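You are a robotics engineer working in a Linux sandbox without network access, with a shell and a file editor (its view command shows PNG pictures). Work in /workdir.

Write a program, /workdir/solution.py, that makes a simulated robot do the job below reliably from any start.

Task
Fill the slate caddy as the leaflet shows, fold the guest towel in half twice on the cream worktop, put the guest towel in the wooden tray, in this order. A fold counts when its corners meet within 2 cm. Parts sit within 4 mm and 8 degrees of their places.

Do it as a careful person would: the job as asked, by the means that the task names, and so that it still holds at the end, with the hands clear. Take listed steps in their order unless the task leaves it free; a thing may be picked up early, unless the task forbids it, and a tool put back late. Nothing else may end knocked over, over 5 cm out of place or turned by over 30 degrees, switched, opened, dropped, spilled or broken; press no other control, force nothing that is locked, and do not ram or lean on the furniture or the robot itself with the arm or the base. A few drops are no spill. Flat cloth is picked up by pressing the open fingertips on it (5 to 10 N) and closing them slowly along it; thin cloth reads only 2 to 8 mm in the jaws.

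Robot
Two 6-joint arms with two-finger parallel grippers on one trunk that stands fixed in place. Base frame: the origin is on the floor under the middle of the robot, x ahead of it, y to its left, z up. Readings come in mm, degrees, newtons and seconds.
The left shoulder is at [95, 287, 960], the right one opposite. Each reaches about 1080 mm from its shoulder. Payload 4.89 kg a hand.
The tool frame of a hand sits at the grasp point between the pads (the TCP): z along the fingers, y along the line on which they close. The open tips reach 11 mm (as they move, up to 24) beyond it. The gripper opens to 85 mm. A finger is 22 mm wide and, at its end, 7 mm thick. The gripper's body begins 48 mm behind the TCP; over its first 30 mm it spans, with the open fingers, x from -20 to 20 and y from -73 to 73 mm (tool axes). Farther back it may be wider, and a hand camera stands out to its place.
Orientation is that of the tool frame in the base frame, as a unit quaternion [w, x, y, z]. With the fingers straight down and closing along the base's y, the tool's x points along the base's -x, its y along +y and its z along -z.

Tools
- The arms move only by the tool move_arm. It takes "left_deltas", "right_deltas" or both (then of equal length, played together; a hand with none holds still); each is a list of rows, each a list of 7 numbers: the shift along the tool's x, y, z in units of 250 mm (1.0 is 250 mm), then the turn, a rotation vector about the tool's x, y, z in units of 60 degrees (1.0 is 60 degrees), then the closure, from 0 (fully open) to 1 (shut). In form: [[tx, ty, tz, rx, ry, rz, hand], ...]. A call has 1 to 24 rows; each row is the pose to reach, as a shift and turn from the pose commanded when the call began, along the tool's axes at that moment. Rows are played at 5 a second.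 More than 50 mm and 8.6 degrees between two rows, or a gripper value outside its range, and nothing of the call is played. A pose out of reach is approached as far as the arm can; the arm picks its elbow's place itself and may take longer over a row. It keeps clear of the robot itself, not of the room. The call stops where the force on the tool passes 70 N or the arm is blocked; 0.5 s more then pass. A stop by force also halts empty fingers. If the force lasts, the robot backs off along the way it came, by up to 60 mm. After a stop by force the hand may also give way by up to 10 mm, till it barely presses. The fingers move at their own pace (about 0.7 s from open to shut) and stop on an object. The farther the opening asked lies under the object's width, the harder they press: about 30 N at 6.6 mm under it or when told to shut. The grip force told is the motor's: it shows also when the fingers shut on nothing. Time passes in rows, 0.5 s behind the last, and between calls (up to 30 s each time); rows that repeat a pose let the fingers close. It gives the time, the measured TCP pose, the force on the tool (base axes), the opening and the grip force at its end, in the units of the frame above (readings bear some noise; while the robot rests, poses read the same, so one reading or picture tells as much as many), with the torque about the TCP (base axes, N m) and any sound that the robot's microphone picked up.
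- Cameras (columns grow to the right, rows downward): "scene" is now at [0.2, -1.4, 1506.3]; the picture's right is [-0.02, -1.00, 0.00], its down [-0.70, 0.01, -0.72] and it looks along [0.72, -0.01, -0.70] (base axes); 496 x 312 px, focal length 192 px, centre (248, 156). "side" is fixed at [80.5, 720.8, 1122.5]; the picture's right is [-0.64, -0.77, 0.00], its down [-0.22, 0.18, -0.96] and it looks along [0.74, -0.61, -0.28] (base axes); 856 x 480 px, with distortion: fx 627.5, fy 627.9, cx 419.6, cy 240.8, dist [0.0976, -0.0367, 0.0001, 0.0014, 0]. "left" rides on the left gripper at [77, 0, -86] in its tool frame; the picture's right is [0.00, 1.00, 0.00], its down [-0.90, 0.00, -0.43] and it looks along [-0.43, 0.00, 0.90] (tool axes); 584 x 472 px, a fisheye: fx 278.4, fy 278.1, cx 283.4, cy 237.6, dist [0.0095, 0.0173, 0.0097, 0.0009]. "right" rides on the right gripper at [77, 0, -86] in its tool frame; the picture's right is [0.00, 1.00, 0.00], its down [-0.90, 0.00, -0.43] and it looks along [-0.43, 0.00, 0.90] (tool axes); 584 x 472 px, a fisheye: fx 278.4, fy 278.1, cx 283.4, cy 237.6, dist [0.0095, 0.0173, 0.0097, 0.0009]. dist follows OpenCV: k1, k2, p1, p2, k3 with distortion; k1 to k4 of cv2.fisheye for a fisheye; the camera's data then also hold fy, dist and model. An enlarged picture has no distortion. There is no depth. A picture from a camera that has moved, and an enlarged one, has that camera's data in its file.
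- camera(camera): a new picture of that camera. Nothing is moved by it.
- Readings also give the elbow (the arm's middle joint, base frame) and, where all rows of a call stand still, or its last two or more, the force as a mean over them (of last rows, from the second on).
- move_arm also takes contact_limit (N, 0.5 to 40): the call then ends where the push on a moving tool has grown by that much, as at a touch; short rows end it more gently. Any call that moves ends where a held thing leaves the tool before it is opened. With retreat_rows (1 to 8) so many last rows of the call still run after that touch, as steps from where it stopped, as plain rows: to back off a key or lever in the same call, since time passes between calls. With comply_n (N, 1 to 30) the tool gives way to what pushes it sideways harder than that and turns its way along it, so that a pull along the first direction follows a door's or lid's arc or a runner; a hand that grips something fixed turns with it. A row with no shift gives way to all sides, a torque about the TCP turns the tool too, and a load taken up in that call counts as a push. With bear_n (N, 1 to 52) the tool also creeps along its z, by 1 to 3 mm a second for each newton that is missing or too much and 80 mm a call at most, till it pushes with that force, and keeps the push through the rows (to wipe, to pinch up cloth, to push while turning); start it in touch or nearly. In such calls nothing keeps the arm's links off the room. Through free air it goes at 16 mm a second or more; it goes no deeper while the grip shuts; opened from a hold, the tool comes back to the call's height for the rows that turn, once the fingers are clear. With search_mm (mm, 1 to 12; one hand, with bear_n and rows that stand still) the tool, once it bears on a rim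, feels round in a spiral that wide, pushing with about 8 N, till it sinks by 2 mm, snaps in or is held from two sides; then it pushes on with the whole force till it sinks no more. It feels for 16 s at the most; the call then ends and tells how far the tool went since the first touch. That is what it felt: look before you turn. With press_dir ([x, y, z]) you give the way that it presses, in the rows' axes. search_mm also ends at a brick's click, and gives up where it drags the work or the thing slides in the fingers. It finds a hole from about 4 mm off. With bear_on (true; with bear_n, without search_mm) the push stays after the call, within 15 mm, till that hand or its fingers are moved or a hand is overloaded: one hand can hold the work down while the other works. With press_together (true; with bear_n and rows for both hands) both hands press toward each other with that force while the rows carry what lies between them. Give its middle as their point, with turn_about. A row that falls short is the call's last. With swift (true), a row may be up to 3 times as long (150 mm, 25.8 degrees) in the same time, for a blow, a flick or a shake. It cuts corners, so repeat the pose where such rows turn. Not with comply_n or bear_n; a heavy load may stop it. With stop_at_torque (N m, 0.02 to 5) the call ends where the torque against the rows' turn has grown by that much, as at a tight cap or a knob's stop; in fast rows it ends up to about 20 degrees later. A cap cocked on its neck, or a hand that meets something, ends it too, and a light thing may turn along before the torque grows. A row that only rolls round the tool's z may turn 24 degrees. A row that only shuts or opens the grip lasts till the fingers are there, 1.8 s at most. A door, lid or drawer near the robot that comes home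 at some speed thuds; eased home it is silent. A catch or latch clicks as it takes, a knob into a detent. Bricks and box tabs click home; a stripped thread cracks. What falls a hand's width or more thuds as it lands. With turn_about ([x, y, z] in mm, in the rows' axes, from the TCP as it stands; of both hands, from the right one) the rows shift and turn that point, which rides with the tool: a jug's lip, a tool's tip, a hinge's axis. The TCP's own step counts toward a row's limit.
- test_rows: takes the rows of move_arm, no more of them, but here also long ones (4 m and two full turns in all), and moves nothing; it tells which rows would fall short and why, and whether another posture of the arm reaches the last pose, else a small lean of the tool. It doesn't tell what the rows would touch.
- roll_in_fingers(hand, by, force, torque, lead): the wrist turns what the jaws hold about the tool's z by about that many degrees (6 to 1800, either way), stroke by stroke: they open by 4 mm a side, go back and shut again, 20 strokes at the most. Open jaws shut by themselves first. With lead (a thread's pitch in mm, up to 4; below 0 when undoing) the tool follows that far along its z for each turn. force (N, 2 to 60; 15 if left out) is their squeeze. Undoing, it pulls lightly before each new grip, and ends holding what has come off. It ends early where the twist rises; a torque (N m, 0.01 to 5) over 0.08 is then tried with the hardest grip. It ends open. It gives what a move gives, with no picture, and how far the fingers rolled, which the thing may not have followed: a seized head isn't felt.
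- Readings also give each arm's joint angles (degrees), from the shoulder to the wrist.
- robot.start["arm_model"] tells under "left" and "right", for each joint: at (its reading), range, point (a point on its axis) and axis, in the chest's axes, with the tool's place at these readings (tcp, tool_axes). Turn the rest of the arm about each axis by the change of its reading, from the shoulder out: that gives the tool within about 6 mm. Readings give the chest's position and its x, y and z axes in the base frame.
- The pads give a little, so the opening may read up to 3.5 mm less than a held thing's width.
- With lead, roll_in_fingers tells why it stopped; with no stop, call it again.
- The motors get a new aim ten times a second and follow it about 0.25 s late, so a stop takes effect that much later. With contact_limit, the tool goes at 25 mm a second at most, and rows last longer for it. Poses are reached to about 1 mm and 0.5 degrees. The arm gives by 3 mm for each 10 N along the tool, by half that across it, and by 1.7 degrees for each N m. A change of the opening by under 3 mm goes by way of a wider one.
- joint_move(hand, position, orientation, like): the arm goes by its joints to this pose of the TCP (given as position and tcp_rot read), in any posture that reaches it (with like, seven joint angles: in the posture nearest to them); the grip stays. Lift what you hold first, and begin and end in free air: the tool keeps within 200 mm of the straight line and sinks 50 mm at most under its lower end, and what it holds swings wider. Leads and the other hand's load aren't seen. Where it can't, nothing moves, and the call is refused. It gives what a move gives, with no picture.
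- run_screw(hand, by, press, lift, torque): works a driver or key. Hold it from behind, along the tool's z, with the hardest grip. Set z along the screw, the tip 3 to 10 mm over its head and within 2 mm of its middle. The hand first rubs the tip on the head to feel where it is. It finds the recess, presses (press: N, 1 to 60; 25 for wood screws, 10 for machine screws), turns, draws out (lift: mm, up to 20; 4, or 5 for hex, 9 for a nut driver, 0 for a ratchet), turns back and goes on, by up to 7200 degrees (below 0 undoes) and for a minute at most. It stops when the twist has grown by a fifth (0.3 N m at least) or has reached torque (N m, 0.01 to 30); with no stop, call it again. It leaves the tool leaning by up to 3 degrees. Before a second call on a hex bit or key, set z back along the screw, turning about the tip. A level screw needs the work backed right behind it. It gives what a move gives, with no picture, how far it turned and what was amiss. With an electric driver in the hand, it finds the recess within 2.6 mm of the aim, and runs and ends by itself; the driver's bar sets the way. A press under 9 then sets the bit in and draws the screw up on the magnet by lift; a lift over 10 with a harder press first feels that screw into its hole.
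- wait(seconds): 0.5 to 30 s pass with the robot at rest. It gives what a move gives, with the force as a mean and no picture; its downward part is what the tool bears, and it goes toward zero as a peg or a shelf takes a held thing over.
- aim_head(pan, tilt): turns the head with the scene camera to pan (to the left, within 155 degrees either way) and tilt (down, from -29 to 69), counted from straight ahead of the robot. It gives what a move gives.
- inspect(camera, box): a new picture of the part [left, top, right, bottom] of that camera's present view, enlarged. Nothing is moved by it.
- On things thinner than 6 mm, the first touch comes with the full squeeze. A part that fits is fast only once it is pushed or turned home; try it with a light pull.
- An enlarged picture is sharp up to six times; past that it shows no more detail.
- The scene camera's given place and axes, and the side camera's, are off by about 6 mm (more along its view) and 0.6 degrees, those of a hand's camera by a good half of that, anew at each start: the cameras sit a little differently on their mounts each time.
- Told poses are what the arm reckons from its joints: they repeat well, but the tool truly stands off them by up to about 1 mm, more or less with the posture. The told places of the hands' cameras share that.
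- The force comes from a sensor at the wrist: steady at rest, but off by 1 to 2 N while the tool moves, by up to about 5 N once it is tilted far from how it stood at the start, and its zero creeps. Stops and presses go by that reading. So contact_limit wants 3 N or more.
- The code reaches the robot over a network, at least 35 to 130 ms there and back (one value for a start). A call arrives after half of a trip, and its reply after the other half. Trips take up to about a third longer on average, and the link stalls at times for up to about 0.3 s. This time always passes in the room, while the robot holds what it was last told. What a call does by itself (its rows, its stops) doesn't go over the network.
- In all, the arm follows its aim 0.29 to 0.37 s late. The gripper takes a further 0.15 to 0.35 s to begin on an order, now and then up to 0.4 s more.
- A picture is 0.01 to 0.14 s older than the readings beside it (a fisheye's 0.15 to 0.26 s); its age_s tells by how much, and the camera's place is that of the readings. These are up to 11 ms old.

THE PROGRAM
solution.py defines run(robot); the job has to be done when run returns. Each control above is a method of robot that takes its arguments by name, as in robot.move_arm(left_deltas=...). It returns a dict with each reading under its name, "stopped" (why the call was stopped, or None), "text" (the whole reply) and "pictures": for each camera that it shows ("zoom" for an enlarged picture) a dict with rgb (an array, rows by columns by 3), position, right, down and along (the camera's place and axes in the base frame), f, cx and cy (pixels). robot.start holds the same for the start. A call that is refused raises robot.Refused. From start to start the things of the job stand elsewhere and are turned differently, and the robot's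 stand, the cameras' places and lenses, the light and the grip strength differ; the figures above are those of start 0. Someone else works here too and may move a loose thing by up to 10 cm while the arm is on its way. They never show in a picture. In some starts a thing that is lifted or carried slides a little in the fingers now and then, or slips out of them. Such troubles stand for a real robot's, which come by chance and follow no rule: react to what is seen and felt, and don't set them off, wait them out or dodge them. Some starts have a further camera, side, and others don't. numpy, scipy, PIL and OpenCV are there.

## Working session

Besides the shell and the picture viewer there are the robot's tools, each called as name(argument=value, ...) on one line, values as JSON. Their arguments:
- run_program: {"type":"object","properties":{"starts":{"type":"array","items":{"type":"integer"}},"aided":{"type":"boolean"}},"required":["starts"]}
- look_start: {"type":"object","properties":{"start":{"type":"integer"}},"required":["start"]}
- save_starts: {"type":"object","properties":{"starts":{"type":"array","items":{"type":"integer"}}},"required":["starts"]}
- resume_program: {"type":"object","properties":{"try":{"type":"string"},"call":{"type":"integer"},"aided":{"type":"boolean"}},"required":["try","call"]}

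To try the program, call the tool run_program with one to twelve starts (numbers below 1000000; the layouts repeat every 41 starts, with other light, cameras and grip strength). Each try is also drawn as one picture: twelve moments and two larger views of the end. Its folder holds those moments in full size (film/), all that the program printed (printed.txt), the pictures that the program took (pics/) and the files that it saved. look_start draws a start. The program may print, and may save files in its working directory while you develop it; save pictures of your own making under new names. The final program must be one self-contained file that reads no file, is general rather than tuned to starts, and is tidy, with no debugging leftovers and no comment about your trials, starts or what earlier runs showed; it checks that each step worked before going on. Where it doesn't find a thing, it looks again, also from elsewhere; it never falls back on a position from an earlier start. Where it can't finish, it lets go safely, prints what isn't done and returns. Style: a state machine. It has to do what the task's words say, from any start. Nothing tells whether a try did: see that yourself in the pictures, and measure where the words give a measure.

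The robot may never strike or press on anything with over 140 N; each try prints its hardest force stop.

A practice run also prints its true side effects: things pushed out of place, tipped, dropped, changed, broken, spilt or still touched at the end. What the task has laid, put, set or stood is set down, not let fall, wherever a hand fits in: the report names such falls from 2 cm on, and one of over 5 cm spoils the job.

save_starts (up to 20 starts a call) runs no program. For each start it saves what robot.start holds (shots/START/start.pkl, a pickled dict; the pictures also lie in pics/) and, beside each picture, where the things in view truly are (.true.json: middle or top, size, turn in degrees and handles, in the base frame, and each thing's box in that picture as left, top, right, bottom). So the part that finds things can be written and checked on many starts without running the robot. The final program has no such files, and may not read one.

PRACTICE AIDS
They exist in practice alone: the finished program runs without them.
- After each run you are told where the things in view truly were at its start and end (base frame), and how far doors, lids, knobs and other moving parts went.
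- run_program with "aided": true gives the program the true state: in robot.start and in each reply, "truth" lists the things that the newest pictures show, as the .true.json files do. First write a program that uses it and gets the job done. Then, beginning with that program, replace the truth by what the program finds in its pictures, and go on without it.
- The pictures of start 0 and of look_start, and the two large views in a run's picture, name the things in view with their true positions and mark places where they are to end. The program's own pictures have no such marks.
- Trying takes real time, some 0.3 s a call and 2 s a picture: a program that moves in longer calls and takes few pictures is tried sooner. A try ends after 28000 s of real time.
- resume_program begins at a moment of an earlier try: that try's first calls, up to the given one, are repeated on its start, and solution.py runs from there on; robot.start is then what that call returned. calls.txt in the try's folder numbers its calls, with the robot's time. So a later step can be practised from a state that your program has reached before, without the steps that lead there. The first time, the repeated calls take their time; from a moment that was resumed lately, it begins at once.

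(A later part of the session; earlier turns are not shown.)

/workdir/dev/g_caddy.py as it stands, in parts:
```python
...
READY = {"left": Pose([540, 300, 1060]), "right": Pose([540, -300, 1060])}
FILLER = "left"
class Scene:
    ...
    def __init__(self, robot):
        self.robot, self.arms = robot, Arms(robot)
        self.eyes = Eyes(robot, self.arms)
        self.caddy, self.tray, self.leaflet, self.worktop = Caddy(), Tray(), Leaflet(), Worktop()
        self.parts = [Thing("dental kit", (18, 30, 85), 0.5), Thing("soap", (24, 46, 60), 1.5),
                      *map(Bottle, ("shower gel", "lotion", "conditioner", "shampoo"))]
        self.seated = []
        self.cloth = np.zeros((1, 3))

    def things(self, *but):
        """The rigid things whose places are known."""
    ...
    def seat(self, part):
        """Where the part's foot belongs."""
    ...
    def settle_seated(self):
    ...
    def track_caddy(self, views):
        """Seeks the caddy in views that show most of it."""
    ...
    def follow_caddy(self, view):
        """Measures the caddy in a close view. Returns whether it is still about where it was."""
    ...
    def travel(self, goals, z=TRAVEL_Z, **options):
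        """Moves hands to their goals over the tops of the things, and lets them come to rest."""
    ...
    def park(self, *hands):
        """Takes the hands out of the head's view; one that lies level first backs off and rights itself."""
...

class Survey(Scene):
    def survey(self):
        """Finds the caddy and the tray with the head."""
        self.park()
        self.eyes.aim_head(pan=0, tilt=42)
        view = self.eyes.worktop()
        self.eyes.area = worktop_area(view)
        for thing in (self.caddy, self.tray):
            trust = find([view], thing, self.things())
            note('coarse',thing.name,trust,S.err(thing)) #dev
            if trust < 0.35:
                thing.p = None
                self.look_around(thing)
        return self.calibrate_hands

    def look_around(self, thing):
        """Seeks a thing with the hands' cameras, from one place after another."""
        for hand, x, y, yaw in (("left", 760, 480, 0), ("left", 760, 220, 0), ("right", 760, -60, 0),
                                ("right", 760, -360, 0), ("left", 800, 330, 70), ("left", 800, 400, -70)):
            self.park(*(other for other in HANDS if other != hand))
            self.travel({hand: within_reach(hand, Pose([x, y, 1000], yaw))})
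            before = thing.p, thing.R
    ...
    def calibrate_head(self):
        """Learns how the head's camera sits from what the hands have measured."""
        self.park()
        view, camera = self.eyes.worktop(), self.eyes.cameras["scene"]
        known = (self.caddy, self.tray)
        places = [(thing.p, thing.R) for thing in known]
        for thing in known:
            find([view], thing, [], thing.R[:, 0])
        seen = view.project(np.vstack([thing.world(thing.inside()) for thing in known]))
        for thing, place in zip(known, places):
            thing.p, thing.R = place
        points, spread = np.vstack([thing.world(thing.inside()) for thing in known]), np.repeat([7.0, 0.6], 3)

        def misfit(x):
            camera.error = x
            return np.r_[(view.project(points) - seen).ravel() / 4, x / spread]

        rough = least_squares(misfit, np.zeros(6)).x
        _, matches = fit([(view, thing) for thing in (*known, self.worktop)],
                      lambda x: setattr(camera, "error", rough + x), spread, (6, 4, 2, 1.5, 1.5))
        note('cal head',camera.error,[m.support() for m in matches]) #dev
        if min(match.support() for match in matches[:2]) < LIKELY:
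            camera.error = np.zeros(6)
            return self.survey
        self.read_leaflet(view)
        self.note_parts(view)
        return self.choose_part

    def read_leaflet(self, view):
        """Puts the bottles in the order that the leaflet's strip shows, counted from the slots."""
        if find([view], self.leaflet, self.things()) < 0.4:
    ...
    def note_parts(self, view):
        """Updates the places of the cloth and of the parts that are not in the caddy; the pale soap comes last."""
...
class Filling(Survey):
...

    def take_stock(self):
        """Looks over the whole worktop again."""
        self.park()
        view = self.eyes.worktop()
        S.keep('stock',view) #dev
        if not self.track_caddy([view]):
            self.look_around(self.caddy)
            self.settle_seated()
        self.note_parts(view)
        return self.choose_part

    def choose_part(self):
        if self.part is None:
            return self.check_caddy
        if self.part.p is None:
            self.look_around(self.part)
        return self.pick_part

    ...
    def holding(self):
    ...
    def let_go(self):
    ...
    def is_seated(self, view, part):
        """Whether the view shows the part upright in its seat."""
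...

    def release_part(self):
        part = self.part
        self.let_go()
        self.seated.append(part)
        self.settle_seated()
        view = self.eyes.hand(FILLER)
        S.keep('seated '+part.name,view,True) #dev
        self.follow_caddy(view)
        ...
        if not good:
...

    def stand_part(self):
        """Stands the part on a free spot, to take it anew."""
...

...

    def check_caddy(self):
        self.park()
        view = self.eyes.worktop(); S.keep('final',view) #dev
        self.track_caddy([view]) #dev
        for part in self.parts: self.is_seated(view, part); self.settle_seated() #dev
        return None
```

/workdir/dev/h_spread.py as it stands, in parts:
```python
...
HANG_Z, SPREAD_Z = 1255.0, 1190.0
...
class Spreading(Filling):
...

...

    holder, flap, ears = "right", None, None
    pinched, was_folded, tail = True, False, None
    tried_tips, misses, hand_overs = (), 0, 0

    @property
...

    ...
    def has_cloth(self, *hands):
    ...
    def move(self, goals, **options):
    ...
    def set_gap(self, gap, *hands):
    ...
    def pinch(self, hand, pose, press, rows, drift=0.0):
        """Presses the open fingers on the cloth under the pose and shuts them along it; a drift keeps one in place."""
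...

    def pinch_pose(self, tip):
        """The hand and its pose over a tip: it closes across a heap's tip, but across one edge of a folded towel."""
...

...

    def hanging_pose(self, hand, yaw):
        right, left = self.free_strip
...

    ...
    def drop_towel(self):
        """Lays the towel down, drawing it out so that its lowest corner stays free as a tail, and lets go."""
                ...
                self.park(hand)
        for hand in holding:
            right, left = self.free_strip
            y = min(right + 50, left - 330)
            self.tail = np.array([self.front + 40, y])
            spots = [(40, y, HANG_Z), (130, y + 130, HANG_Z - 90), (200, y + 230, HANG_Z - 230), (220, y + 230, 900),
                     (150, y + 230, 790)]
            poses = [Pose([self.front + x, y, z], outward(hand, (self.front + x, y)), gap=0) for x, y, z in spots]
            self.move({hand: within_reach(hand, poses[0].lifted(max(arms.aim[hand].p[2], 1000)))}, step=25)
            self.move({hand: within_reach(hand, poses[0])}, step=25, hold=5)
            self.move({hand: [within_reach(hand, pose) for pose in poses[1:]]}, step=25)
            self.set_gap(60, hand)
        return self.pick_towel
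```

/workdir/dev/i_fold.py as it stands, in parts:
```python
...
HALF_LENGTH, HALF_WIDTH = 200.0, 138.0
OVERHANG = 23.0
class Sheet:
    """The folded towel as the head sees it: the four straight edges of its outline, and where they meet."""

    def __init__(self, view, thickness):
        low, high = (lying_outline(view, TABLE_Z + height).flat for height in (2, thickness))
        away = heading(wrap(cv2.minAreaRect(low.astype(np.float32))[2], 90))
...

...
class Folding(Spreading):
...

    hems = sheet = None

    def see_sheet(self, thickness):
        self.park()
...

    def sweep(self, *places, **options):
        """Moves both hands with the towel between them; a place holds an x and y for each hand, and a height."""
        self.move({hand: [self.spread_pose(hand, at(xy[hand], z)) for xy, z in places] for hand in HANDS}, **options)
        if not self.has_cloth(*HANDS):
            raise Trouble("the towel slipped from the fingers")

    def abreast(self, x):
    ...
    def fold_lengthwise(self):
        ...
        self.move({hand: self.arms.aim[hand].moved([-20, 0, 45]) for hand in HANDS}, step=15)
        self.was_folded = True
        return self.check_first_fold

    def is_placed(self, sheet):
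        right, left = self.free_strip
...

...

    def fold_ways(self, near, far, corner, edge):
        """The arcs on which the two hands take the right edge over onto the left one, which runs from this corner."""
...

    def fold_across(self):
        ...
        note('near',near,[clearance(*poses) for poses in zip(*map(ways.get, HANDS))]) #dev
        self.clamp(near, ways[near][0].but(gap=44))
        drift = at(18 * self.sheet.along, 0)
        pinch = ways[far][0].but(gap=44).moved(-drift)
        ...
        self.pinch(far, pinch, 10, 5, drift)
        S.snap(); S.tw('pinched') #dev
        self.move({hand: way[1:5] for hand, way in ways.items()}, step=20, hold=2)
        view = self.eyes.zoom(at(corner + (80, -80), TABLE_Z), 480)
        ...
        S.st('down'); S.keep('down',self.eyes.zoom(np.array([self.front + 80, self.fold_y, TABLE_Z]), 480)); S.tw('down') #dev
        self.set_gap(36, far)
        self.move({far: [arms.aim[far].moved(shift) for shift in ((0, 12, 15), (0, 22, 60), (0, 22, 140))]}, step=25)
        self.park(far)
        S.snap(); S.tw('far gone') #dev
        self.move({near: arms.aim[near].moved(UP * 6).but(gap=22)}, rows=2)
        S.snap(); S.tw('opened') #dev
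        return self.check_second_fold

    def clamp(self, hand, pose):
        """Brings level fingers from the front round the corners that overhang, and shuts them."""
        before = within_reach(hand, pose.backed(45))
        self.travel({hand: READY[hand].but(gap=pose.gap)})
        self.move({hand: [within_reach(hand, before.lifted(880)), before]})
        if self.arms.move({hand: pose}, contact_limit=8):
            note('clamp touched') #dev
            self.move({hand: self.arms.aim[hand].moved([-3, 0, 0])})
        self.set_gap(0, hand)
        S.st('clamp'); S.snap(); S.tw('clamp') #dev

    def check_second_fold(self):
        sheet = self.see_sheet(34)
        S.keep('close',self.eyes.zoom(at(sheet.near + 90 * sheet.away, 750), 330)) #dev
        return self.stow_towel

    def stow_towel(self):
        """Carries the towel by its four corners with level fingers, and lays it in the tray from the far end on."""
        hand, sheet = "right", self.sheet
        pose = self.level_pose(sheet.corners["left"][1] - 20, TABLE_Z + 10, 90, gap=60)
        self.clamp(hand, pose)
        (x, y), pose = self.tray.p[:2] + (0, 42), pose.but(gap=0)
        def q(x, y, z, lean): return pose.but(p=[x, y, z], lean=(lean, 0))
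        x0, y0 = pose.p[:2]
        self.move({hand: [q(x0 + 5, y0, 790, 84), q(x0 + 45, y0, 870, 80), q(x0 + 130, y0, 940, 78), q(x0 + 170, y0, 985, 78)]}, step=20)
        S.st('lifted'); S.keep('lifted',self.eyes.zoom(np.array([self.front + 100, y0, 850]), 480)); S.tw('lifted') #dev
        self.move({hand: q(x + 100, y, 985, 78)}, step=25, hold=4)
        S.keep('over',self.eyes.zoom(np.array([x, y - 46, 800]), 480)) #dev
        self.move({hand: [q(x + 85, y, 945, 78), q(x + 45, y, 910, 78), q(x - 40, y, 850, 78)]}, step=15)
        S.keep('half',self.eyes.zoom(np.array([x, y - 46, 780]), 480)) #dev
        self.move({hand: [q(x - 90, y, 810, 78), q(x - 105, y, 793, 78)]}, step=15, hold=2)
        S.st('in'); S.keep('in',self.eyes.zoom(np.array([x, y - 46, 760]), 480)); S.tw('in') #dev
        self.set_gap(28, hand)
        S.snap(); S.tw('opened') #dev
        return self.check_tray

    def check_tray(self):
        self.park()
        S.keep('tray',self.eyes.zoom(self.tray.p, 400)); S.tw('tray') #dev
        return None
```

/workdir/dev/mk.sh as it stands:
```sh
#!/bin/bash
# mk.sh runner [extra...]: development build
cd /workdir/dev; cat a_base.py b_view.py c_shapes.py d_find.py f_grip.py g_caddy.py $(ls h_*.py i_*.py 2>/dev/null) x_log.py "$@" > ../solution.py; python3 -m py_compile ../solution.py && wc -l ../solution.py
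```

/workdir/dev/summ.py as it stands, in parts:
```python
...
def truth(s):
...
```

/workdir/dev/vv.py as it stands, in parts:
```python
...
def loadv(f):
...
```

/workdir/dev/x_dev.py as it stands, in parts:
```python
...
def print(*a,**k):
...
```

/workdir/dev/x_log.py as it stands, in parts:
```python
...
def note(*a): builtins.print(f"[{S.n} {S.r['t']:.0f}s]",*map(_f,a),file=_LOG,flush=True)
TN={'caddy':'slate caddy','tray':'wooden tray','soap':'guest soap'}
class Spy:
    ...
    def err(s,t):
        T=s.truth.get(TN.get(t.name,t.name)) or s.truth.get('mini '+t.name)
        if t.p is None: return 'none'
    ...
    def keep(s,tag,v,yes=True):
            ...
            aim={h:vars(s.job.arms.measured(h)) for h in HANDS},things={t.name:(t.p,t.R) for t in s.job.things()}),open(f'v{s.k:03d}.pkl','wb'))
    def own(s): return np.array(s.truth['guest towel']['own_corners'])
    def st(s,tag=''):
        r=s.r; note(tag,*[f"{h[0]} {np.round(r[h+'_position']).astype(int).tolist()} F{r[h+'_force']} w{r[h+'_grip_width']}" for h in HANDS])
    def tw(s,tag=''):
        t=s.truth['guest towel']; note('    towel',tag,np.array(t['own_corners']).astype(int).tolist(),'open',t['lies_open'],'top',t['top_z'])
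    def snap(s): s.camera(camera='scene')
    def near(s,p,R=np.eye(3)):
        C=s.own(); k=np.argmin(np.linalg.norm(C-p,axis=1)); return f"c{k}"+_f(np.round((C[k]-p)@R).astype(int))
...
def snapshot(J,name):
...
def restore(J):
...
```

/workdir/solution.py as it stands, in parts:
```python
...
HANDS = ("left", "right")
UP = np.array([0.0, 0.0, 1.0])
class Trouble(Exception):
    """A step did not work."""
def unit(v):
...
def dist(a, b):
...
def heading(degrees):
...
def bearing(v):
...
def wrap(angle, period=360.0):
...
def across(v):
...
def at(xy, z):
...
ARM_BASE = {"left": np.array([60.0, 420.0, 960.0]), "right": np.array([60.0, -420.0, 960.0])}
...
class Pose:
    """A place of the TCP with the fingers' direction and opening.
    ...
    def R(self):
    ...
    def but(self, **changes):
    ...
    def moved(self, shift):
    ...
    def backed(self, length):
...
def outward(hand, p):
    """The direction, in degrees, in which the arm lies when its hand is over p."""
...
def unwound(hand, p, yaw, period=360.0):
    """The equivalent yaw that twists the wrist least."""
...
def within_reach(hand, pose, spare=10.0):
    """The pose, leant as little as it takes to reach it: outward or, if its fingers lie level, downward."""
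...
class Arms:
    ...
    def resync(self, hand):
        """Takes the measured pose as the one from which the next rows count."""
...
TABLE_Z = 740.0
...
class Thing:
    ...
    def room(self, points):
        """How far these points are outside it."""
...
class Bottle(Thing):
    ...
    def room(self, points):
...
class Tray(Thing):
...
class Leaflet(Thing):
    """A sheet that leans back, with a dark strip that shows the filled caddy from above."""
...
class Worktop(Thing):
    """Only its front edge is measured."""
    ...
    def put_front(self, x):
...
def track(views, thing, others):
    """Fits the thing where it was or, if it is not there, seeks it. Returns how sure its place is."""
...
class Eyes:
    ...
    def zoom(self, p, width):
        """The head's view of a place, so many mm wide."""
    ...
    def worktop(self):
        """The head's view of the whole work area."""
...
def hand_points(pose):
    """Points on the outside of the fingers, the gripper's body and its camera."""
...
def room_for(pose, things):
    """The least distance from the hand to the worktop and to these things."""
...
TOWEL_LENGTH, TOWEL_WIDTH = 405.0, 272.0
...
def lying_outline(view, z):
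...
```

View /workdir/out/m.png

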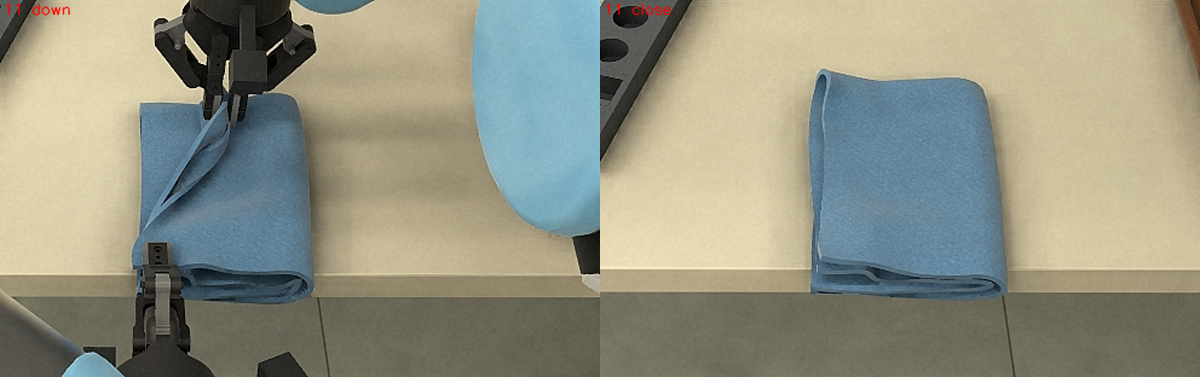

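```bash
cd /workdir && for d in runs/025_*; do echo "$(basename $d) $(sed -n '/STATE check_caddy/,$p' $d/log.txt | grep 'seated?' | sed -E 's/.*seated\? ([a-z ]+) \[([^]]*)\] ([0-9.]+) ([0-9.]+) ([0-9.]+).*/\2|\3 \5;/' | awk -F'|' '{split($1,a," "); printf "[%.1f %.1f %s] ", sqrt(a[1]^2+a[2]^2+a[3]^2), sqrt(a[4]^2+a[5]^2), $2}')"; done; cat dev/r_caddy.py; sed -n 60,82p dev/f_grip.py; grep -n "def room" -A8 dev/c_shapes.py; grep -n "^def hidden" -A12 dev/c_shapes.py; grep -n "^def patches" -A12 dev/d_find.py; grep -n "^def grown" -A6 dev/*.py
```

```text
025_start1 
025_start10 
025_start11 
025_start12 
025_start13 
025_start16 
025_start17 
025_start3 
025_start4 
025_start5 
025_start6 
025_start9 

def run(robot):
    global S
    S=Spy(robot); J=Filling(S); S.job=J
    state=J.survey
    for _ in range(70):
        if not state: break
        if state.__name__ in('take_stock','seek_caddy','stand_part','lost_part','survey'): note('STATE',state.__name__)
        try: state=state()
        except Exception: note('EXC',traceback.format_exc()); break
    note('end',time.time()-S.t0)
            room = min(room_for(pose.moved(UP * rise), things) for rise in (0, 20, 40))
            cost += max(0.0, 9 - room) ** 2 / 8
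            if room > 2.5 and cost < best[0]:
                best = (cost, R)
    return best


def plan_grip(hand, part, goal, goal_choices, things, flat=False):
    """The best way to take the part to the goal: (cost, grip, its axes here)."""
    best = (np.inf, None, None)
    high, low = min(part.size[2] - 8, 56.0), min(part.size[2] - 16, 48.0)
    for pitch in sorted(range(-90, 91, 5), key=abs):
        for height in (high, low):
            extra = 0.5 * (height == low)
            if abs(pitch) / 8 + extra >= best[0]:
                continue
            grip = Grip(part, height, pitch, flat)
            there, _ = best_axes(hand, grip, goal, goal_choices, things)
            if there + extra < best[0]:
                here, axes = best_axes(hand, grip, part.p, like_axes(part, part.R), things)
                if here + there + extra < best[0]:
                    best = (here + there + extra, grip, axes)
    return best
77:    def room(self, points):
78-        """How far these points are outside it."""
79-        beyond = np.abs(self.own(points) - UP * self.size[2] / 2) - self.size / 2
80-        return np.linalg.norm(np.maximum(beyond, 0), axis=-1) + np.minimum(beyond.max(axis=-1), 0)
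81-
82-    def hides(self, eye, points):
83-        """Whether it stands between the eye and each point."""
84-        half = self.size / 2 + 1.5
85-        start = self.own(eye) - UP * self.size[2] / 2
--
110:    def room(self, points):
111-        own = self.own(points)
112-        beyond = np.stack([np.linalg.norm(own[..., :2], axis=-1) - self.RADIUS,
113-                           np.abs(own[..., 2] - self.size[2] / 2) - self.size[2] / 2], axis=-1)
114-        return np.linalg.norm(np.maximum(beyond, 0), axis=-1) + np.minimum(beyond.max(axis=-1), 0)
115-
116-    def hides(self, eye, points):
117-        start = self.own(eye)
118-        way = self.own(points) - start + 1e-9
--
219:    def room(self, points):
220-        return np.maximum(super().room(points), (self.own(points) - self.on_sheet(0, 0)) @ turn([0, -62, 0])[:, 2])
221-
222-    def edges(self, eye):
223-        parts = []
224-        for (left, low), (right, high) in (self.STRIP, ((210.0, 5.0), (-210.0, 305.0))):
225-            corners = self.on_sheet(np.array([left, right, right, left]), np.array([low, low, high, high]))
226-            parts += [stroke(corners[k - 1], corners[k]) for k in range(4)]
227-        return np.vstack(parts)
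277:def hidden(view, points, thing, others):
278-    """Which of these points of the thing lie behind something else."""
279-    screens = [other for other in [*others, *view.screens] if other is not thing and other.p is not None]
280-    return np.any([np.zeros(len(points), bool)] + [screen.hides(view.origin, points) for screen in screens], axis=0)
281-
282-
283-class Match:
284-    """The picture's edges that lie within reach (pixels) of a thing's edges."""
285-
286-    def __init__(self, view, thing, reach, others=()):
287-        self.view, self.thing = view, thing
288-        edges = thing.edges(thing.own(view.origin))
289-        points = thing.world(edges[:, :3])
15:def patches(mask, join=2):
16-    """The pixels (column, row) of each patch in a mask, the largest first."""
17-    labels, count = ndimage.label(grown(mask, join))
18-    sizes = np.bincount(labels[mask], minlength=count + 1)
19-    return [np.argwhere((labels == k) & mask)[:, ::-1] for k in np.argsort(-sizes)[:12] if k and sizes[k]]
20-
21-
22-def covered(view, things):
23-    """The pixels within the outlines of these things."""
24-    mask = np.zeros(view.rgb.shape[:2], np.uint8)
25-    for thing in things:
26-        outline = view.project(thing.world(thing.edges(thing.own(view.origin))[:, :3]))
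27-        cv2.fillConvexPoly(mask, cv2.convexHull(np.clip(outline, -2000, 4000).astype(np.int32)), 1)
dev/d_find.py:10:def grown(mask, pixels):
dev/d_find.py-11-    disc = cv2.getStructuringElement(cv2.MORPH_ELLIPSE, (2 * abs(pixels) + 1,) * 2)
dev/d_find.py-12-    return (cv2.dilate if pixels > 0 else cv2.erode)(mask.astype(np.uint8), disc) > 0
dev/d_find.py-13-
dev/d_find.py-14-
dev/d_find.py-15-def patches(mask, join=2):
dev/d_find.py-16-    """The pixels (column, row) of each patch in a mask, the largest first."""
```

```bash
cd /workdir && for d in runs/025_*; do echo "$(basename $d | cut -c10-) $(tail -8 $d/log.txt | grep 'seated?' | sed -E 's/.*seated\? ([a-z ]+) \[([^]]*)\] ([0-9.]+) ([0-9.]+) ([0-9.]+).*/\2|\3 \5/' | awk -F'|' '{split($1,a," "); printf "[%.1f %.1f %s] ", sqrt(a[1]^2+a[2]^2+a[3]^2), sqrt(a[4]^2+a[5]^2), $2}')"; done; grep -n "LIKELY" dev/d_find.py | head -2
```

```text
1 [0.9 0.4 0.82 0.91] [1.4 0.3 0.79 0.86] [0.1 0.5 0.83 0.59] [0.1 0.2 0.90 0.66] [0.2 0.2 0.90 0.68] [0.2 0.5 0.92 0.73] 
10 [1.6 0.1 0.90 0.89] [1.0 0.4 1.00 0.50] [1.0 0.7 0.96 0.65] [1.8 0.3 0.81 0.36] [1.7 0.4 0.86 0.43] [2.3 0.3 0.69 0.27] 
11 [1.4 0.5 0.84 0.97] [1.7 0.1 0.92 0.93] [0.5 0.3 0.90 0.67] [0.8 0.3 0.70 0.53] [1.1 0.3 0.88 0.57] [1.5 0.3 0.83 0.61] 
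12 [0.6 0.2 0.80 0.96] [0.5 0.5 0.89 0.90] [0.5 0.2 0.82 0.58] [0.4 0.3 0.81 0.57] [0.3 0.2 0.87 0.59] [0.2 0.3 0.86 0.69] 
13 [0.8 0.5 0.85 0.96] [0.8 0.6 0.89 0.93] [0.8 0.3 0.92 0.59] [0.2 0.1 0.82 0.55] [0.1 0.1 0.94 0.55] [0.6 0.1 0.89 0.65] 
16 [1.1 0.0 0.87 0.92] [1.1 0.3 0.82 0.85] [0.7 0.3 0.91 0.65] [0.6 0.3 0.84 0.55] [1.0 0.2 0.82 0.51] [0.4 0.2 0.75 0.51] 
17 
3 [0.8 0.3 0.88 0.95] [0.1 0.1 0.96 0.90] [0.3 0.3 0.79 0.48] [0.4 0.1 0.93 0.45] [0.1 0.6 0.91 0.52] [0.1 0.1 0.94 0.70] 
4 [1.6 0.4 0.86 0.79] [1.0 0.5 0.88 0.90] [0.8 0.4 0.82 0.55] [0.2 0.1 0.84 0.55] [0.1 0.4 0.87 0.55] [0.0 0.2 0.89 0.65] 
5 [1.0 0.1 0.94 0.95] [1.3 0.7 0.97 0.89] [0.7 0.5 0.82 0.73] [1.3 0.3 0.83 0.56] [1.9 0.5 0.67 0.56] [2.1 0.3 0.85 0.50] 
6 [1.6 0.3 0.88 0.96] [1.0 0.2 0.93 0.90] [0.7 0.2 0.86 0.56] [0.7 0.2 0.78 0.48] [0.3 0.1 0.79 0.61] [0.3 0.1 0.92 0.72] 
9 [1.1 0.1 0.92 0.87] [0.9 0.6 0.87 0.90] [1.0 0.3 0.85 0.70] [0.3 0.2 0.73 0.55] [1.0 0.3 0.93 0.56] [0.1 0.1 0.88 0.56] 
7:SURE, LIKELY = 0.78, 0.6
148:    thing.p, thing.R = best[1:] if best[0] >= LIKELY else before
```

```bash
cd /workdir && python3 - <<'E'
p='dev/g_caddy.py'; s=open(p).read()
a=s.index('    def release_part(self):'); b=s.index('    def stand_part(self):')
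s=s[:a]+'''    def confirm(self, part):
        """Looks at a seated part from close above, and strikes it off if it does not sit right."""
        view = self.eyes.hand(FILLER)
        S.keep('seated '+part.name,view,False) #dev
        self.follow_caddy(view)
        if not self.is_seated(view, part):
            self.seated.remove(part)
            part.p = None
        self.settle_seated()
        return part in self.seated

    def release_part(self):
        part = self.part
        self.let_go()
        self.seated.append(part)
        self.settle_seated()
        return self.choose_part if self.confirm(part) else self.take_stock

'''+s[b:]
a=s.index('    def check_caddy(self):')
s=s[:a]+'''    def check_caddy(self):
        """Checks each part with the head and, where that leaves a doubt, with the hand's camera."""
        view = self.overlook()
        for part in self.parts:
            good = self.is_seated(view, part)
            self.settle_seated()
            if not good:
                above = at(self.seat(part), 885)
                self.travel({FILLER: within_reach(FILLER, Pose(above, outward(FILLER, above)))})
                if not self.confirm(part):
                    return self.take_stock
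        return None if self.stowed else self.examine_towel
'''
a=s.index('    def take_stock(self):'); b=s.index('    def choose_part(self):')
s=s[:a]+'''    def take_stock(self):
        self.note_parts(self.overlook())
        return self.choose_part

'''+s[b:]
s=s.replace('''class Survey(Scene):
''','''class Survey(Scene):
    def overlook(self):
        """Looks over the whole worktop with the head and finds the caddy and the tray again. Returns the view."""
        self.park()
        view = self.eyes.worktop()
        S.keep('stock',view) #dev
        track([view], self.tray, self.things())
        if not self.track_caddy([view]):
            self.look_around(self.caddy)
            self.settle_seated()
            self.park()
        return view

''')
s=s.replace('''        self.cloth = np.zeros((1, 3))
''','''        self.cloth = np.zeros((1, 3))
        self.surveyed, self.folds, self.stowed = False, 0, False
''')
s=s.replace('''        self.note_parts(view)
        return self.choose_part

    def read_leaflet''','''        self.note_parts(view)
        self.surveyed = True
        return self.choose_part

    def read_leaflet''')
open(p,'w').write(s)

p='dev/h_spread.py'; s=open(p).read()
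a=s.index('    def pinch_pose(self, tip):'); b=s.index('    def hanging_pose(')
s=s[:a]+'''    def pinch_pose(self, spot, closing):
        """The nearer hand, and its pose over this spot of cloth with the fingers closing along this way."""
        hand = "right" if dist(spot, ARM_BASE["right"][:2]) < 50 + dist(spot, ARM_BASE["left"][:2]) else "left"
        pose = Pose(at(spot, TABLE_Z + 10), unwound(hand, spot, bearing(closing) - 90, 180), gap=50)
        return hand, within_reach(hand, pose).lifted(805)

    def tip_pose(self, tip):
        return self.pinch_pose((tip.p + 14 * tip.inward)[:2], across(tip.inward))

    def is_free(self, pose):
        return pose.p[0] > self.front + 10 and room_for(pose.lifted(TABLE_Z + 26), self.things()) > 2

    def pinch_up(self, hand, pose):
        """Pinches the cloth under the pose and lifts it a little. Returns whether it is held."""
        now = self.arms.aim[hand]
        pose = pose.but(yaw=now.yaw + wrap(pose.yaw - now.yaw, 180))
        self.move({hand: [pose.lifted(850), pose]})
        self.pinch(hand, pose, 7, 3)
        self.move({hand: self.arms.aim[hand].moved(UP * 40)}, step=20)
        if not self.has_cloth(hand):
            self.set_gap(50, hand)
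            return False
        self.holder, self.pinched, self.folds, self.stowed = hand, True, 0, False
        self.tried_spots, self.misses, self.hand_overs = (), 0, 0
        return True

    def was_tried(self, spot):
        return any(dist(spot[:2], other[:2]) < 30 for other in self.tried_spots)

    def pick_towel(self):
        """Pinches the towel at a sharp, free tip: at its tail if it was drawn out, else at one near the right arm."""
        view = self.overlook()
        outline = lying_outline(view, TABLE_Z + 10)
        S.keep('heap',view); S.tw('heap') #dev
        tips = [outline.tip(index, 30) for index in outline.tips(30, 135)]
        tips = [tip for tip in tips if self.is_free(self.tip_pose(tip)[1]) and not self.was_tried(tip.p)]
        if not tips:
            return self.pull_towel_out
        tip = min(tips, key=lambda tip: 2 * tip.angle + (
            dist(tip.p[:2], ARM_BASE["right"][:2]) if self.dropped_at is None else -dist(tip.p[:2], self.dropped_at)))
        hand, pose = self.tip_pose(tip)
        self.travel({hand: within_reach(hand, pose.lifted(880))})
        view = self.eyes.hand(hand)
        outline = lying_outline(view, TABLE_Z + 10)
        S.keep('heap close',view) #dev
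        close = min((outline.tip(index, 30) for index in outline.tips(30, 150)),
                    key=lambda other: dist(other.p, tip.p), default=None)
        note('tip',tip.p,tip.angle,close and (close.p,close.angle),'nearest true',min(dist(c[:2],(close or tip).p[:2]) for c in S.own())) #dev
        self.tried_spots += (tip.p,)
        if close is None or dist(close.p, tip.p) > 35 or self.tip_pose(close)[0] != hand:
            return self.pick_towel
        return self.raise_towel if self.pinch_up(*self.tip_pose(close)) else self.pick_towel

    def pull_towel_out(self):
        """Takes a towel that offers no free corner by its middle, to lay it out anew."""
        view = self.overlook()
        flat = lying_outline(view, TABLE_Z + 15).flat.astype(np.float32)
        S.keep('heap',view); S.tw('to pull out') #dev
        (x0, y0), (x1, y1) = flat.min(axis=0), flat.max(axis=0)
        spots = sorted(np.mgrid[max(x0, self.front + 25):x1:12, y0:y1:12].reshape(2, -1).T,
                       key=lambda spot: -cv2.pointPolygonTest(flat, spot.tolist(), True))
        for spot in spots[:60]:
            hand, pose = self.pinch_pose(spot, heading(90))
            in_tray = np.all(np.abs(self.tray.own(pose.p)[:2]) < self.tray.size[:2] / 2 - 45)
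            if (in_tray or self.is_free(pose)) and not self.was_tried(spot):
                self.tried_spots += (spot,)
                self.travel({hand: within_reach(hand, pose.lifted(880))})
                return self.drop_towel if self.pinch_up(hand, pose) else self.pull_towel_out
        self.tried_spots = ()
        raise Trouble("the towel cannot be pinched where it lies")

'''+s[b:]
s=s.replace("""    pinched, was_folded, tail = True, False, None
    tried_tips, misses, hand_overs = (), 0, 0
""","""    pinched, dropped_at = True, None
    tried_spots, misses, hand_overs = (), 0, 0
""")
a=s.index("        for hand in holding:\n")
s=s[:a]+'''        for hand in holding:
            right, left = self.free_strip
            way = [Pose([self.front + x, y, z], outward(hand, (self.front + x, y)), gap=0) for x, y, z in (
                (30, right + 70, HANG_Z), (220, right + 70, 1115), (220, left - 130, 930), (70, left - 130, 790))]
            lifted = within_reach(hand, arms.aim[hand].lifted(max(arms.aim[hand].p[2], 1000)))
            self.move({hand: [lifted, within_reach(hand, way[0])]}, step=30, hold=6)
            self.move({hand: [within_reach(hand, pose) for pose in way[1:]]}, step=25)
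            self.set_gap(60, hand)
            self.dropped_at = way[-1].p[:2]
        self.folds = 0
        return self.pick_towel
'''
open(p,'w').write(s)

p='dev/i_fold.py'; s=open(p).read()
s=s.replace('''    def __init__(self, view, thickness):
        low, high = (lying_outline(view, TABLE_Z + height).flat for height in (2, thickness))''','''    def __init__(self, view, bottom, top):
        low, high = (lying_outline(view, z).flat for z in (bottom + 2, top))''')
a=s.index('    def see_sheet('); b=s.index('    def sweep(')
s=s[:a]+'''    def see_sheet(self, floor=TABLE_Z):
        """Finds the folded towel, wherever it lies, and measures it in a closer view."""
        middle = lying_outline(self.overlook(), floor).points.mean(axis=0)
        view = self.eyes.zoom(middle, 480)
        S.keep('sheet%d'%self.folds,view); S.tw('sheet') #dev
        self.sheet = sheet = Sheet(view, floor, floor + 15 * self.folds)
        note('sheet',list(sheet.corners.values()),list(sheet.far_corners.values()),'w',sheet.widths,'l',sheet.lengths,'skew',sheet.skew,'rough',sheet.roughness) #dev
        return sheet

    def examine_towel(self):
        """Goes on from as far as the towel has been folded."""
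        return self.check_fold if self.folds else self.pick_towel

    def fold_anew(self):
        self.folds, self.refolds = 0, self.refolds + 1
        return self.pull_towel_out

'''+s[b:]
s=s.replace("    hems = sheet = None\n","    hems = sheet = None\n    refolds = 0\n")
s=s.replace("""        self.was_folded = True
        return self.check_first_fold
""","""        self.folds = 1
        return self.check_fold
""")
a=s.index('    def is_placed('); b=s.index('    def fold_ways(')
s=s[:a]+'''    def is_neat(self, sheet):
        """Whether the outline is that of the towel folded so many times; corners that are apart make it larger or askew."""
        width = TOWEL_WIDTH + 5 if self.folds == 1 else HALF_WIDTH
        return max(abs(sheet.widths - width)) < 25 and max(abs(sheet.lengths - HALF_LENGTH)) < 25 and sheet.roughness < 6

    def misplacement(self, sheet):
        """How far the towel's near left corner is from its place before the worktop's edge."""
        return np.array([self.front - OVERHANG, self.fold_y + TOWEL_WIDTH / 2]) - sheet.corners["left"]

    def check_fold(self):
        sheet = self.see_sheet()
        if not self.is_neat(sheet):
            return self.fold_anew
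        x, y = self.misplacement(sheet)
        if self.folds == 1 and -3 < x < 10 and abs(y) < 20 and abs(sheet.skew) < 1.5:
            return self.fold_across
        if self.folds == 2 and -6 < x < 16 and abs(y) < 40 and abs(sheet.skew) < 10:
            return self.stow_towel
        return self.slide_towel

    def slide_towel(self):
        """Presses open fingers on the folded towel and slides it square to the worktop's edge, its corners over it."""
        sheet = self.sheet
        spot = sheet.near + 100 * sheet.away
        hand = min(HANDS, key=lambda hand: dist(spot, ARM_BASE[hand][:2]))
        pose = within_reach(hand, Pose(at(spot, 795), sheet.skew))
        self.travel({hand: pose})
        self.arms.move({hand: pose.lifted(TABLE_Z + 5)}, contact_limit=5)
        shift = sheet.corners["left"] + self.misplacement(sheet) + (100, -sheet.widths[0] / 2) - spot
        now = self.arms.aim[hand]
        goal = now.moved(at(shift + 4 * unit(shift), 0)).but(yaw=0)
        self.move({hand: goal}, step=12, rows=3, hold=1, bear_n=6, press_dir=(now.R.T @ -UP).tolist())
        S.st('slid') #dev
        self.move({hand: self.arms.aim[hand].moved(UP * 40)}, step=20)
        return self.check_fold

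'''+s[b:]
s=s.replace("""        self.clamp(near, ways[near][0].but(gap=44))
""","""        if not self.clamp(near, ways[near][0].but(gap=44)):
            return self.check_fold
""")
s=s.replace("""        S.snap(); S.tw('pinched') #dev
""","""        if not self.has_cloth(*HANDS):
            return self.put_towel_down
""")
s=s.replace("""        self.set_gap(36, far)
""","""        self.folds = 2
        self.set_gap(36, far)
""")
s=s.replace("""        S.snap(); S.tw('far gone') #dev
""","").replace("""        S.snap(); S.tw('opened') #dev
        return self.check_second_fold
""","""        return self.check_fold
""")
a=s.index('    def clamp(')
s=s[:a]+'''    def clamp(self, hand, pose):
        """Brings level fingers from the front round the corners that overhang. Returns whether they hold them all."""
        before = within_reach(hand, pose.backed(45))
        self.travel({hand: READY[hand].but(gap=pose.gap)})
        self.move({hand: [within_reach(hand, before.lifted(880)), before]})
        if self.arms.move({hand: pose}, contact_limit=8):
            note('clamp touched') #dev
            self.move({hand: self.arms.aim[hand].backed(3)})
        self.set_gap(0, hand)
        S.st('clamp') #dev
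        if self.arms.width(hand) > 3.2 * self.folds:
            return True
        self.set_gap(pose.gap, hand)
        return False

    def over_tray(self, x, z):
        """The right hand's pose so far along the tray, with the towel that it holds in line with the tray."""
        angle = wrap(bearing(self.tray.R[:, 0]), 180)
        p = self.tray.p[:2] + x * heading(angle) + 42 * across(heading(angle))
        return within_reach("right", Pose(at(p, z), 90 + angle, 78 * heading(angle), 0), spare=0.0)

    def stow_towel(self):
        """Clamps the four corners and lifts the towel with level fingers, so that its layers do not shift."""
        pose = Pose([self.front - 28, self.sheet.corners["left"][1] - 20, TABLE_Z + 10], 90, (86, 0), 60)
        if not self.clamp("right", pose):
            return self.check_fold
        pose = pose.but(lean=(78, 0), gap=0)
        self.move({"right": [pose.moved(shift) for shift in ((5, 0, 40), (45, 0, 120), (130, 0, 190), (170, 0, 235))]},
                  step=20)
        return self.carry_towel

    def carry_towel(self):
        """Takes the towel over the tray, and makes sure that the tray is still there."""
        start = self.arms.aim["right"]
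        track([self.eyes.zoom(self.tray.p, 700)], self.tray, self.things())
        self.move({"right": self.over_tray(100, 985)}, step=25, hold=4)
        view, before = self.eyes.zoom(self.tray.p, 700), self.tray.p
        trust = track([view], self.tray, self.things())
        note('tray',trust,dist(before,self.tray.p),S.err(self.tray),self.arms.width('right')); S.keep('over',view) #dev
        if not self.has_cloth("right"):
            return self.put_towel_down
        if dist(before, self.tray.p) > 10:
            self.move({"right": start}, step=25)
            return self.carry_towel
        return self.lay_in_tray

    def lay_in_tray(self):
        """Lays the towel down from its far end on."""
        way = ((85, 945), (45, 910), (-40, 850), (-90, 810), (-103, 793))
        self.move({"right": [self.over_tray(x, z) for x, z in way]}, step=15, hold=2)
        S.st('in'); S.keep('in',self.eyes.zoom(self.tray.p, 480)); S.tw('in') #dev
        self.set_gap(28, "right")
        return self.check_tray

    def check_tray(self):
        sheet = self.see_sheet(TABLE_Z + Tray.FLOOR)
        corners = [at(p, TABLE_Z) for p in (*sheet.corners.values(), *sheet.far_corners.values())]
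        note('in tray',self.tray.size[:2] / 2-np.abs(self.tray.own(corners)[:, :2]).max(axis=0)) #dev
        self.stowed = self.is_neat(sheet) and np.all(np.abs(self.tray.own(corners)[:, :2]) < self.tray.size[:2] / 2 + 12)
        return self.check_caddy if self.stowed else self.fold_anew

    def put_towel_down(self):
        """Frees the hands: a towel that hangs is laid out, and one that lies is let go."""
        if any(self.has_cloth(hand) and self.arms.aim[hand].p[2] > 880 for hand in HANDS):
            return self.drop_towel
        self.set_gap(44, *HANDS)
        for hand in sorted(HANDS, key=lambda hand: self.arms.aim[hand].level):
            self.park(hand)
        return self.examine_towel
'''
open(p,'w').write(s)
E
cat > dev/i_job.py <<'E'


# ----------------------------------------------------------------------------
# The state machine
# ----------------------------------------------------------------------------

MOST_VISITS = {"survey": 4, "take_stock": 15, "pick_towel": 10, "pull_towel_out": 8, "seek_flap": 24, "lay_towel": 9,
               "check_fold": 20, "carry_towel": 8, "check_caddy": 6, "recover": 12}


class Job(Folding):
    """Each state is a method that does one step, checks it and returns the next state."""

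    def run(self):
        state, visits = self.survey, Counter()
        state = S.first(self, state) #dev
        while state:
            name = state.__name__
            if S.enter(self, name): return #dev
            visits[name] += 1
            if visits[name] > MOST_VISITS.get(name, 30):
                self.give_up()
                return
            try:
                state = state()
            except Exception as trouble:
                note('EXC',traceback.format_exc()[-500:]) #dev
                print(f"{name}: {trouble}")
                state = self.recover

    def recover(self):
        for hand in HANDS:
            self.arms.resync(hand)
        if not self.surveyed:
            return self.survey
        return self.recover_part if self.part else self.put_towel_down

    def give_up(self):
        """Puts down what is held, takes the hands away and tells what is not done."""
        try:
            if self.part and self.grip and self.arms.aim[FILLER].gap == 0 and self.holding():
                self.stand_part()
            elif self.surveyed and self.put_towel_down() == self.drop_towel:
                self.drop_towel()
            self.park()
        except Exception as trouble:
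            print(f"The hands could not be cleared: {trouble}")
        undone = [f"the {part.name} is not in the caddy" for part in self.parts if part not in self.seated]
        undone += ["the towel is not folded twice"] * (self.folds < 2) + ["the towel is not in the tray"] * (not self.stowed)
        print("Not done: " + ("; ".join(undone) or "the last check of the caddy") + ".")


def run(robot):
    Job(robot).run()
E
python3 - <<'E'
p='/workdir/dev/x_log.py'; s=open(p).read()
s=s.replace("    def own(s):","""    def first(s,J,state): return state if s.start.get('t',1)<0.01 else restore(J)
    def enter(s,J,name):
        note('STATE',name); snapshot(J,name)
        return name in STOP or s.r['t']>T_MAX
    def own(s):""")
s=s.replace("""    def tw(s,tag=''):
""","""    def tw(s,tag=''):
        if 'guest towel' not in s.truth: return
""")
s=s.replace("    def own(s): return np.array(s.truth['guest towel']['own_corners'])","    def own(s): return np.array(s.truth['guest towel']['own_corners']) if 'guest towel' in s.truth else np.zeros((4,3))")
s=s.replace("    def snap(s): s.camera(camera='scene')","    def snap(s):\n        if s.truth: s.camera(camera='scene')")
s=s.replace("T=s.truth.get(TN.get(t.name,t.name))","T=t.name!='tray' and s.truth.get(TN.get(t.name,t.name))")
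open(p,'w').write(s)
E
cat > dev/r_towel.py <<'E'

STOP=('check_caddy',); T_MAX=620
def run(robot):
    global S
    S=Spy(robot); J=Job(S); S.job=J
    J.choose_part=J.pick_towel; J.read_leaflet=J.note_parts=lambda v:None; Job.part=None
    J.run(); note('end',time.time()-S.t0)
E
cat > dev/r_all.py <<'E'

STOP=(); T_MAX=1100
def run(robot):
    global S
    S=Spy(robot); J=Job(S); S.job=J
    J.run(); note('end',time.time()-S.t0)
E
dev/mk.sh r_towel.py; python3 -m pyflakes solution.py 2>/dev/null | head; grep -n "HALF_WIDTH\|refolds" solution.py
cat > /tmp/t1.py <<'E'
from vv import *
# is_free on the heaps of 026
class J(Job):
    def __init__(s): pass
for s in (0,1,3,4,5,9,11,12,16,17,22,23):
    for f in sorted(glob.glob(f'/workdir/runs/026_start{s}/v*.pkl')):
        v,T,d=loadv(f)
        if d['tag']=='heap': break
    j=J(); j.caddy,j.tray,j.leaflet,j.parts=T['caddy'],T['tray'],Leaflet(),[]; j.worktop=Worktop(); j.worktop.put_front(v.area[0,0])
    o=lying_outline(v,750); tips=[o.tip(i,30) for i in o.tips(30,135)]; C=np.array(d['truth']['guest towel']['own_corners'])
    print(s,[(round(t.angle),int(min(dist(c[:2],t.p[:2]) for c in C)),round(room_for(j.tip_pose(t)[1].lifted(766),j.things()),1),round(min(th.room(hand_points(j.tip_pose(t)[1].lifted(766))).min() for th in j.things()))) for t in tips])
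E
dev/py /tmp/t1.py
```

```text
2381 ../solution.py
1992:HALF_LENGTH, HALF_WIDTH = 200.0, 138.0
2026:    refolds = 0
2042:        self.folds, self.refolds = 0, self.refolds + 1
2083:        width = TOWEL_WIDTH + 5 if self.folds == 1 else HALF_WIDTH
0 [(89, 37, np.float64(3.5), 154), (89, 64, np.float64(5.4), 160), (103, 91, np.float64(5.4), 155), (122, 40, np.float64(5.4), 115), (119, 15, np.float64(5.4), 65), (42, 7, np.float64(5.4), 15), (105, 97, np.float64(5.4), 30), (124, 84, np.float64(4.1), 109)]
1 [(95, 17, np.float64(5.4), 119), (77, 54, np.float64(5.4), 128), (89, 90, np.float64(5.4), 166), (111, 40, np.float64(5.4), 126), (62, 3, np.float64(5.4), 19), (112, 100, np.float64(5.4), 17), (105, 118, np.float64(5.4), 55), (79, 69, np.float64(5.4), 120)]
3 [(103, 6, np.float64(5.4), 99), (88, 65, np.float64(5.4), 52), (98, 93, np.float64(5.4), 102), (127, 44, np.float64(5.4), 137), (115, 13, np.float64(5.4), 86), (50, 4, np.float64(5.4), 39), (99, 99, np.float64(5.4), 50)]
4 [(108, 18, np.float64(5.4), 79), (104, 8, np.float64(5.4), 57), (89, 65, np.float64(5.4), 38), (87, 91, np.float64(5.4), 92), (103, 42, np.float64(5.4), 128), (50, 19, np.float64(5.4), 95), (116, 105, np.float64(5.4), 118), (72, 70, np.float64(4.9), 81)]
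5 [(91, 19, np.float64(1.9), 130), (81, 25, np.float64(3.2), 96), (43, 61, np.float64(5.4), 47), (86, 84, np.float64(5.4), 88), (86, 45, np.float64(5.4), 124), (79, 5, np.float64(5.4), 38), (126, 121, np.float64(5.4), 35), (90, 66, np.float64(2.4), 119)]
9 [(134, 56, np.float64(5.4), 153), (83, 83, np.float64(5.4), 138), (87, 44, np.float64(5.4), 151), (79, 4, np.float64(5.4), 47), (123, 120, np.float64(5.4), 31), (125, 99, np.float64(5.4), 95), (99, 67, np.float64(5.4), 104)]
11 [(95, 21, np.float64(5.4), 159), (73, 54, np.float64(5.4), 155), (94, 93, np.float64(5.4), 164), (123, 41, np.float64(5.4), 122), (45, 6, np.float64(5.4), 17), (107, 96, np.float64(5.4), 28)]
12 [(86, 21, np.float64(5.4), 123), (96, 62, np.float64(5.4), 85), (95, 91, np.float64(5.4), 147), (113, 42, np.float64(5.4), 137), (66, 3, np.float64(5.4), 33), (114, 101, np.float64(5.4), 41), (79, 69, np.float64(3.8), 149)]
16 [(107, 33, np.float64(5.4), 141), (91, 20, np.float64(5.4), 134), (86, 58, np.float64(5.4), 101), (87, 87, np.float64(5.4), 155), (93, 45, np.float64(5.4), 153), (81, 3, np.float64(5.4), 46), (118, 103, np.float64(5.4), 47), (93, 69, np.float64(5.4), 147)]
17 [(126, 67, np.float64(5.4), 79), (113, 82, np.float64(5.4), 80), (108, 40, np.float64(5.4), 115), (82, 2, np.float64(5.4), 60), (114, 98, np.float64(5.4), 43), (96, 50, np.float64(5.4), 101)]
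22 [(103, 24, np.float64(5.4), 155), (91, 12, np.float64(5.4), 119), (84, 60, np.float64(5.4), 107), (87, 84, np.float64(5.4), 164), (88, 47, np.float64(5.4), 189), (71, 3, np.float64(5.4), 74), (122, 113, np.float64(5.4), 65), (88, 67, np.float64(5.4), 153)]
23 [(82, 13, np.float64(5.4), 163), (89, 74, np.float64(5.4), 107), (92, 79, np.float64(5.4), 160), (86, 47, np.float64(5.4), 125), (68, 4, np.float64(5.4), 15), (127, 115, np.float64(5.4), 18), (130, 84, np.float64(4.3), 88), (82, 66, np.float64(-3.1), 120)]
```

```bash
cd /workdir && python3 - <<'E'
p='dev/h_spread.py'; s=open(p).read()
s=s.replace("""        return pose.p[0] > self.front + 10 and room_for(pose.lifted(TABLE_Z + 26), self.things()) > 2
""","""        points = hand_points(pose.lifted(TABLE_Z + 24))
        return pose.p[0] > self.front + 10 and all(thing.room(points).min() > 3 for thing in self.things())
""")
s=s.replace('''"""Pinches the towel at a sharp, free tip: at its tail if it was drawn out, else at one near the right arm."""''','''"""Pinches the towel at a free tip that is sharp and far from the heap's bulk, as a corner is."""''')
s=s.replace("""        tip = min(tips, key=lambda tip: 2 * tip.angle + (
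            dist(tip.p[:2], ARM_BASE["right"][:2]) if self.dropped_at is None else -dist(tip.p[:2], self.dropped_at)))
""","""        bulk = outline.flat.mean(axis=0) if self.dropped_at is None else self.dropped_at
        tip = max(tips, key=lambda tip: dist(tip.p[:2], bulk) - tip.angle)
""")
open(p,'w').write(s)
E
cat > /tmp/t1.py <<'E'
from vv import *
for f in sorted(glob.glob('/workdir/runs/026_start*/v*.pkl')+glob.glob('/workdir/runs/025_start*/v*.pkl')):
    if os.path.getsize(f)<1e6: continue
    v,T,d=loadv(f)
    if d['tag'] not in('heap','final'): continue
    o=lying_outline(v,750); tips=[o.tip(i,30) for i in o.tips(30,135)]; C=np.array(d['truth']['guest towel']['own_corners'])
    b=o.flat.mean(0); tips.sort(key=lambda t:t.angle-dist(t.p[:2],b))
    print(f[14:26],[(round(dist(t.p[:2],b)),round(t.angle),int(min(dist(c[:2],t.p[:2]) for c in C))) for t in tips[:3]])
E
dev/py /tmp/t1.py
```

```text
025_start1/v [(128, 58, 5), (139, 75, 52), (113, 75, 70)]
025_start10/ [(132, 74, 6), (131, 83, 54), (108, 81, 87)]
025_start11/ [(122, 46, 5), (140, 71, 54), (130, 110, 99)]
025_start12/ [(135, 63, 4), (136, 99, 62), (112, 78, 71)]
025_start13/ [(143, 64, 4), (144, 88, 35), (112, 77, 65)]
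025_start16/ [(129, 77, 4), (127, 82, 60), (109, 86, 88)]
025_start3/v [(121, 45, 5), (146, 87, 65), (131, 99, 98)]
025_start4/v [(139, 47, 18), (148, 88, 65), (112, 72, 70)]
025_start5/v [(134, 41, 61), (140, 79, 5), (114, 90, 66)]
025_start6/v [(134, 43, 62), (138, 78, 5), (116, 94, 66)]
025_start9/v [(126, 79, 3), (105, 85, 80), (116, 98, 68)]
026_start0/v [(121, 42, 7), (146, 89, 64), (128, 105, 97)]
026_start1/v [(131, 62, 3), (138, 77, 54), (112, 79, 69)]
026_start11/ [(123, 45, 6), (139, 73, 54), (131, 107, 96)]
026_start12/ [(134, 66, 3), (138, 96, 62), (112, 79, 69)]
026_start12/ [(171, 101, 62), (158, 107, 83), (177, 133, 83)]
026_start12/ [(159, 105, 15), (145, 111, 98), (135, 120, 129)]
026_start16/ [(129, 81, 3), (126, 86, 58), (109, 87, 87)]
026_start17/ [(125, 82, 2), (116, 96, 50), (123, 114, 98)]
026_start22/ [(135, 71, 3), (140, 84, 60), (111, 88, 67)]
026_start23/ [(136, 68, 4), (142, 89, 74), (115, 82, 66)]
026_start3/v [(120, 50, 4), (147, 88, 65), (131, 99, 99)]
026_start4/v [(140, 50, 19), (147, 89, 65), (112, 72, 70)]
026_start5/v [(135, 43, 61), (140, 79, 5), (115, 90, 66)]
026_start9/v [(126, 79, 4), (108, 83, 83), (117, 99, 67)]
026_start9/v [(174, 93, 116), (160, 97, 20), (149, 97, 9)]
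```

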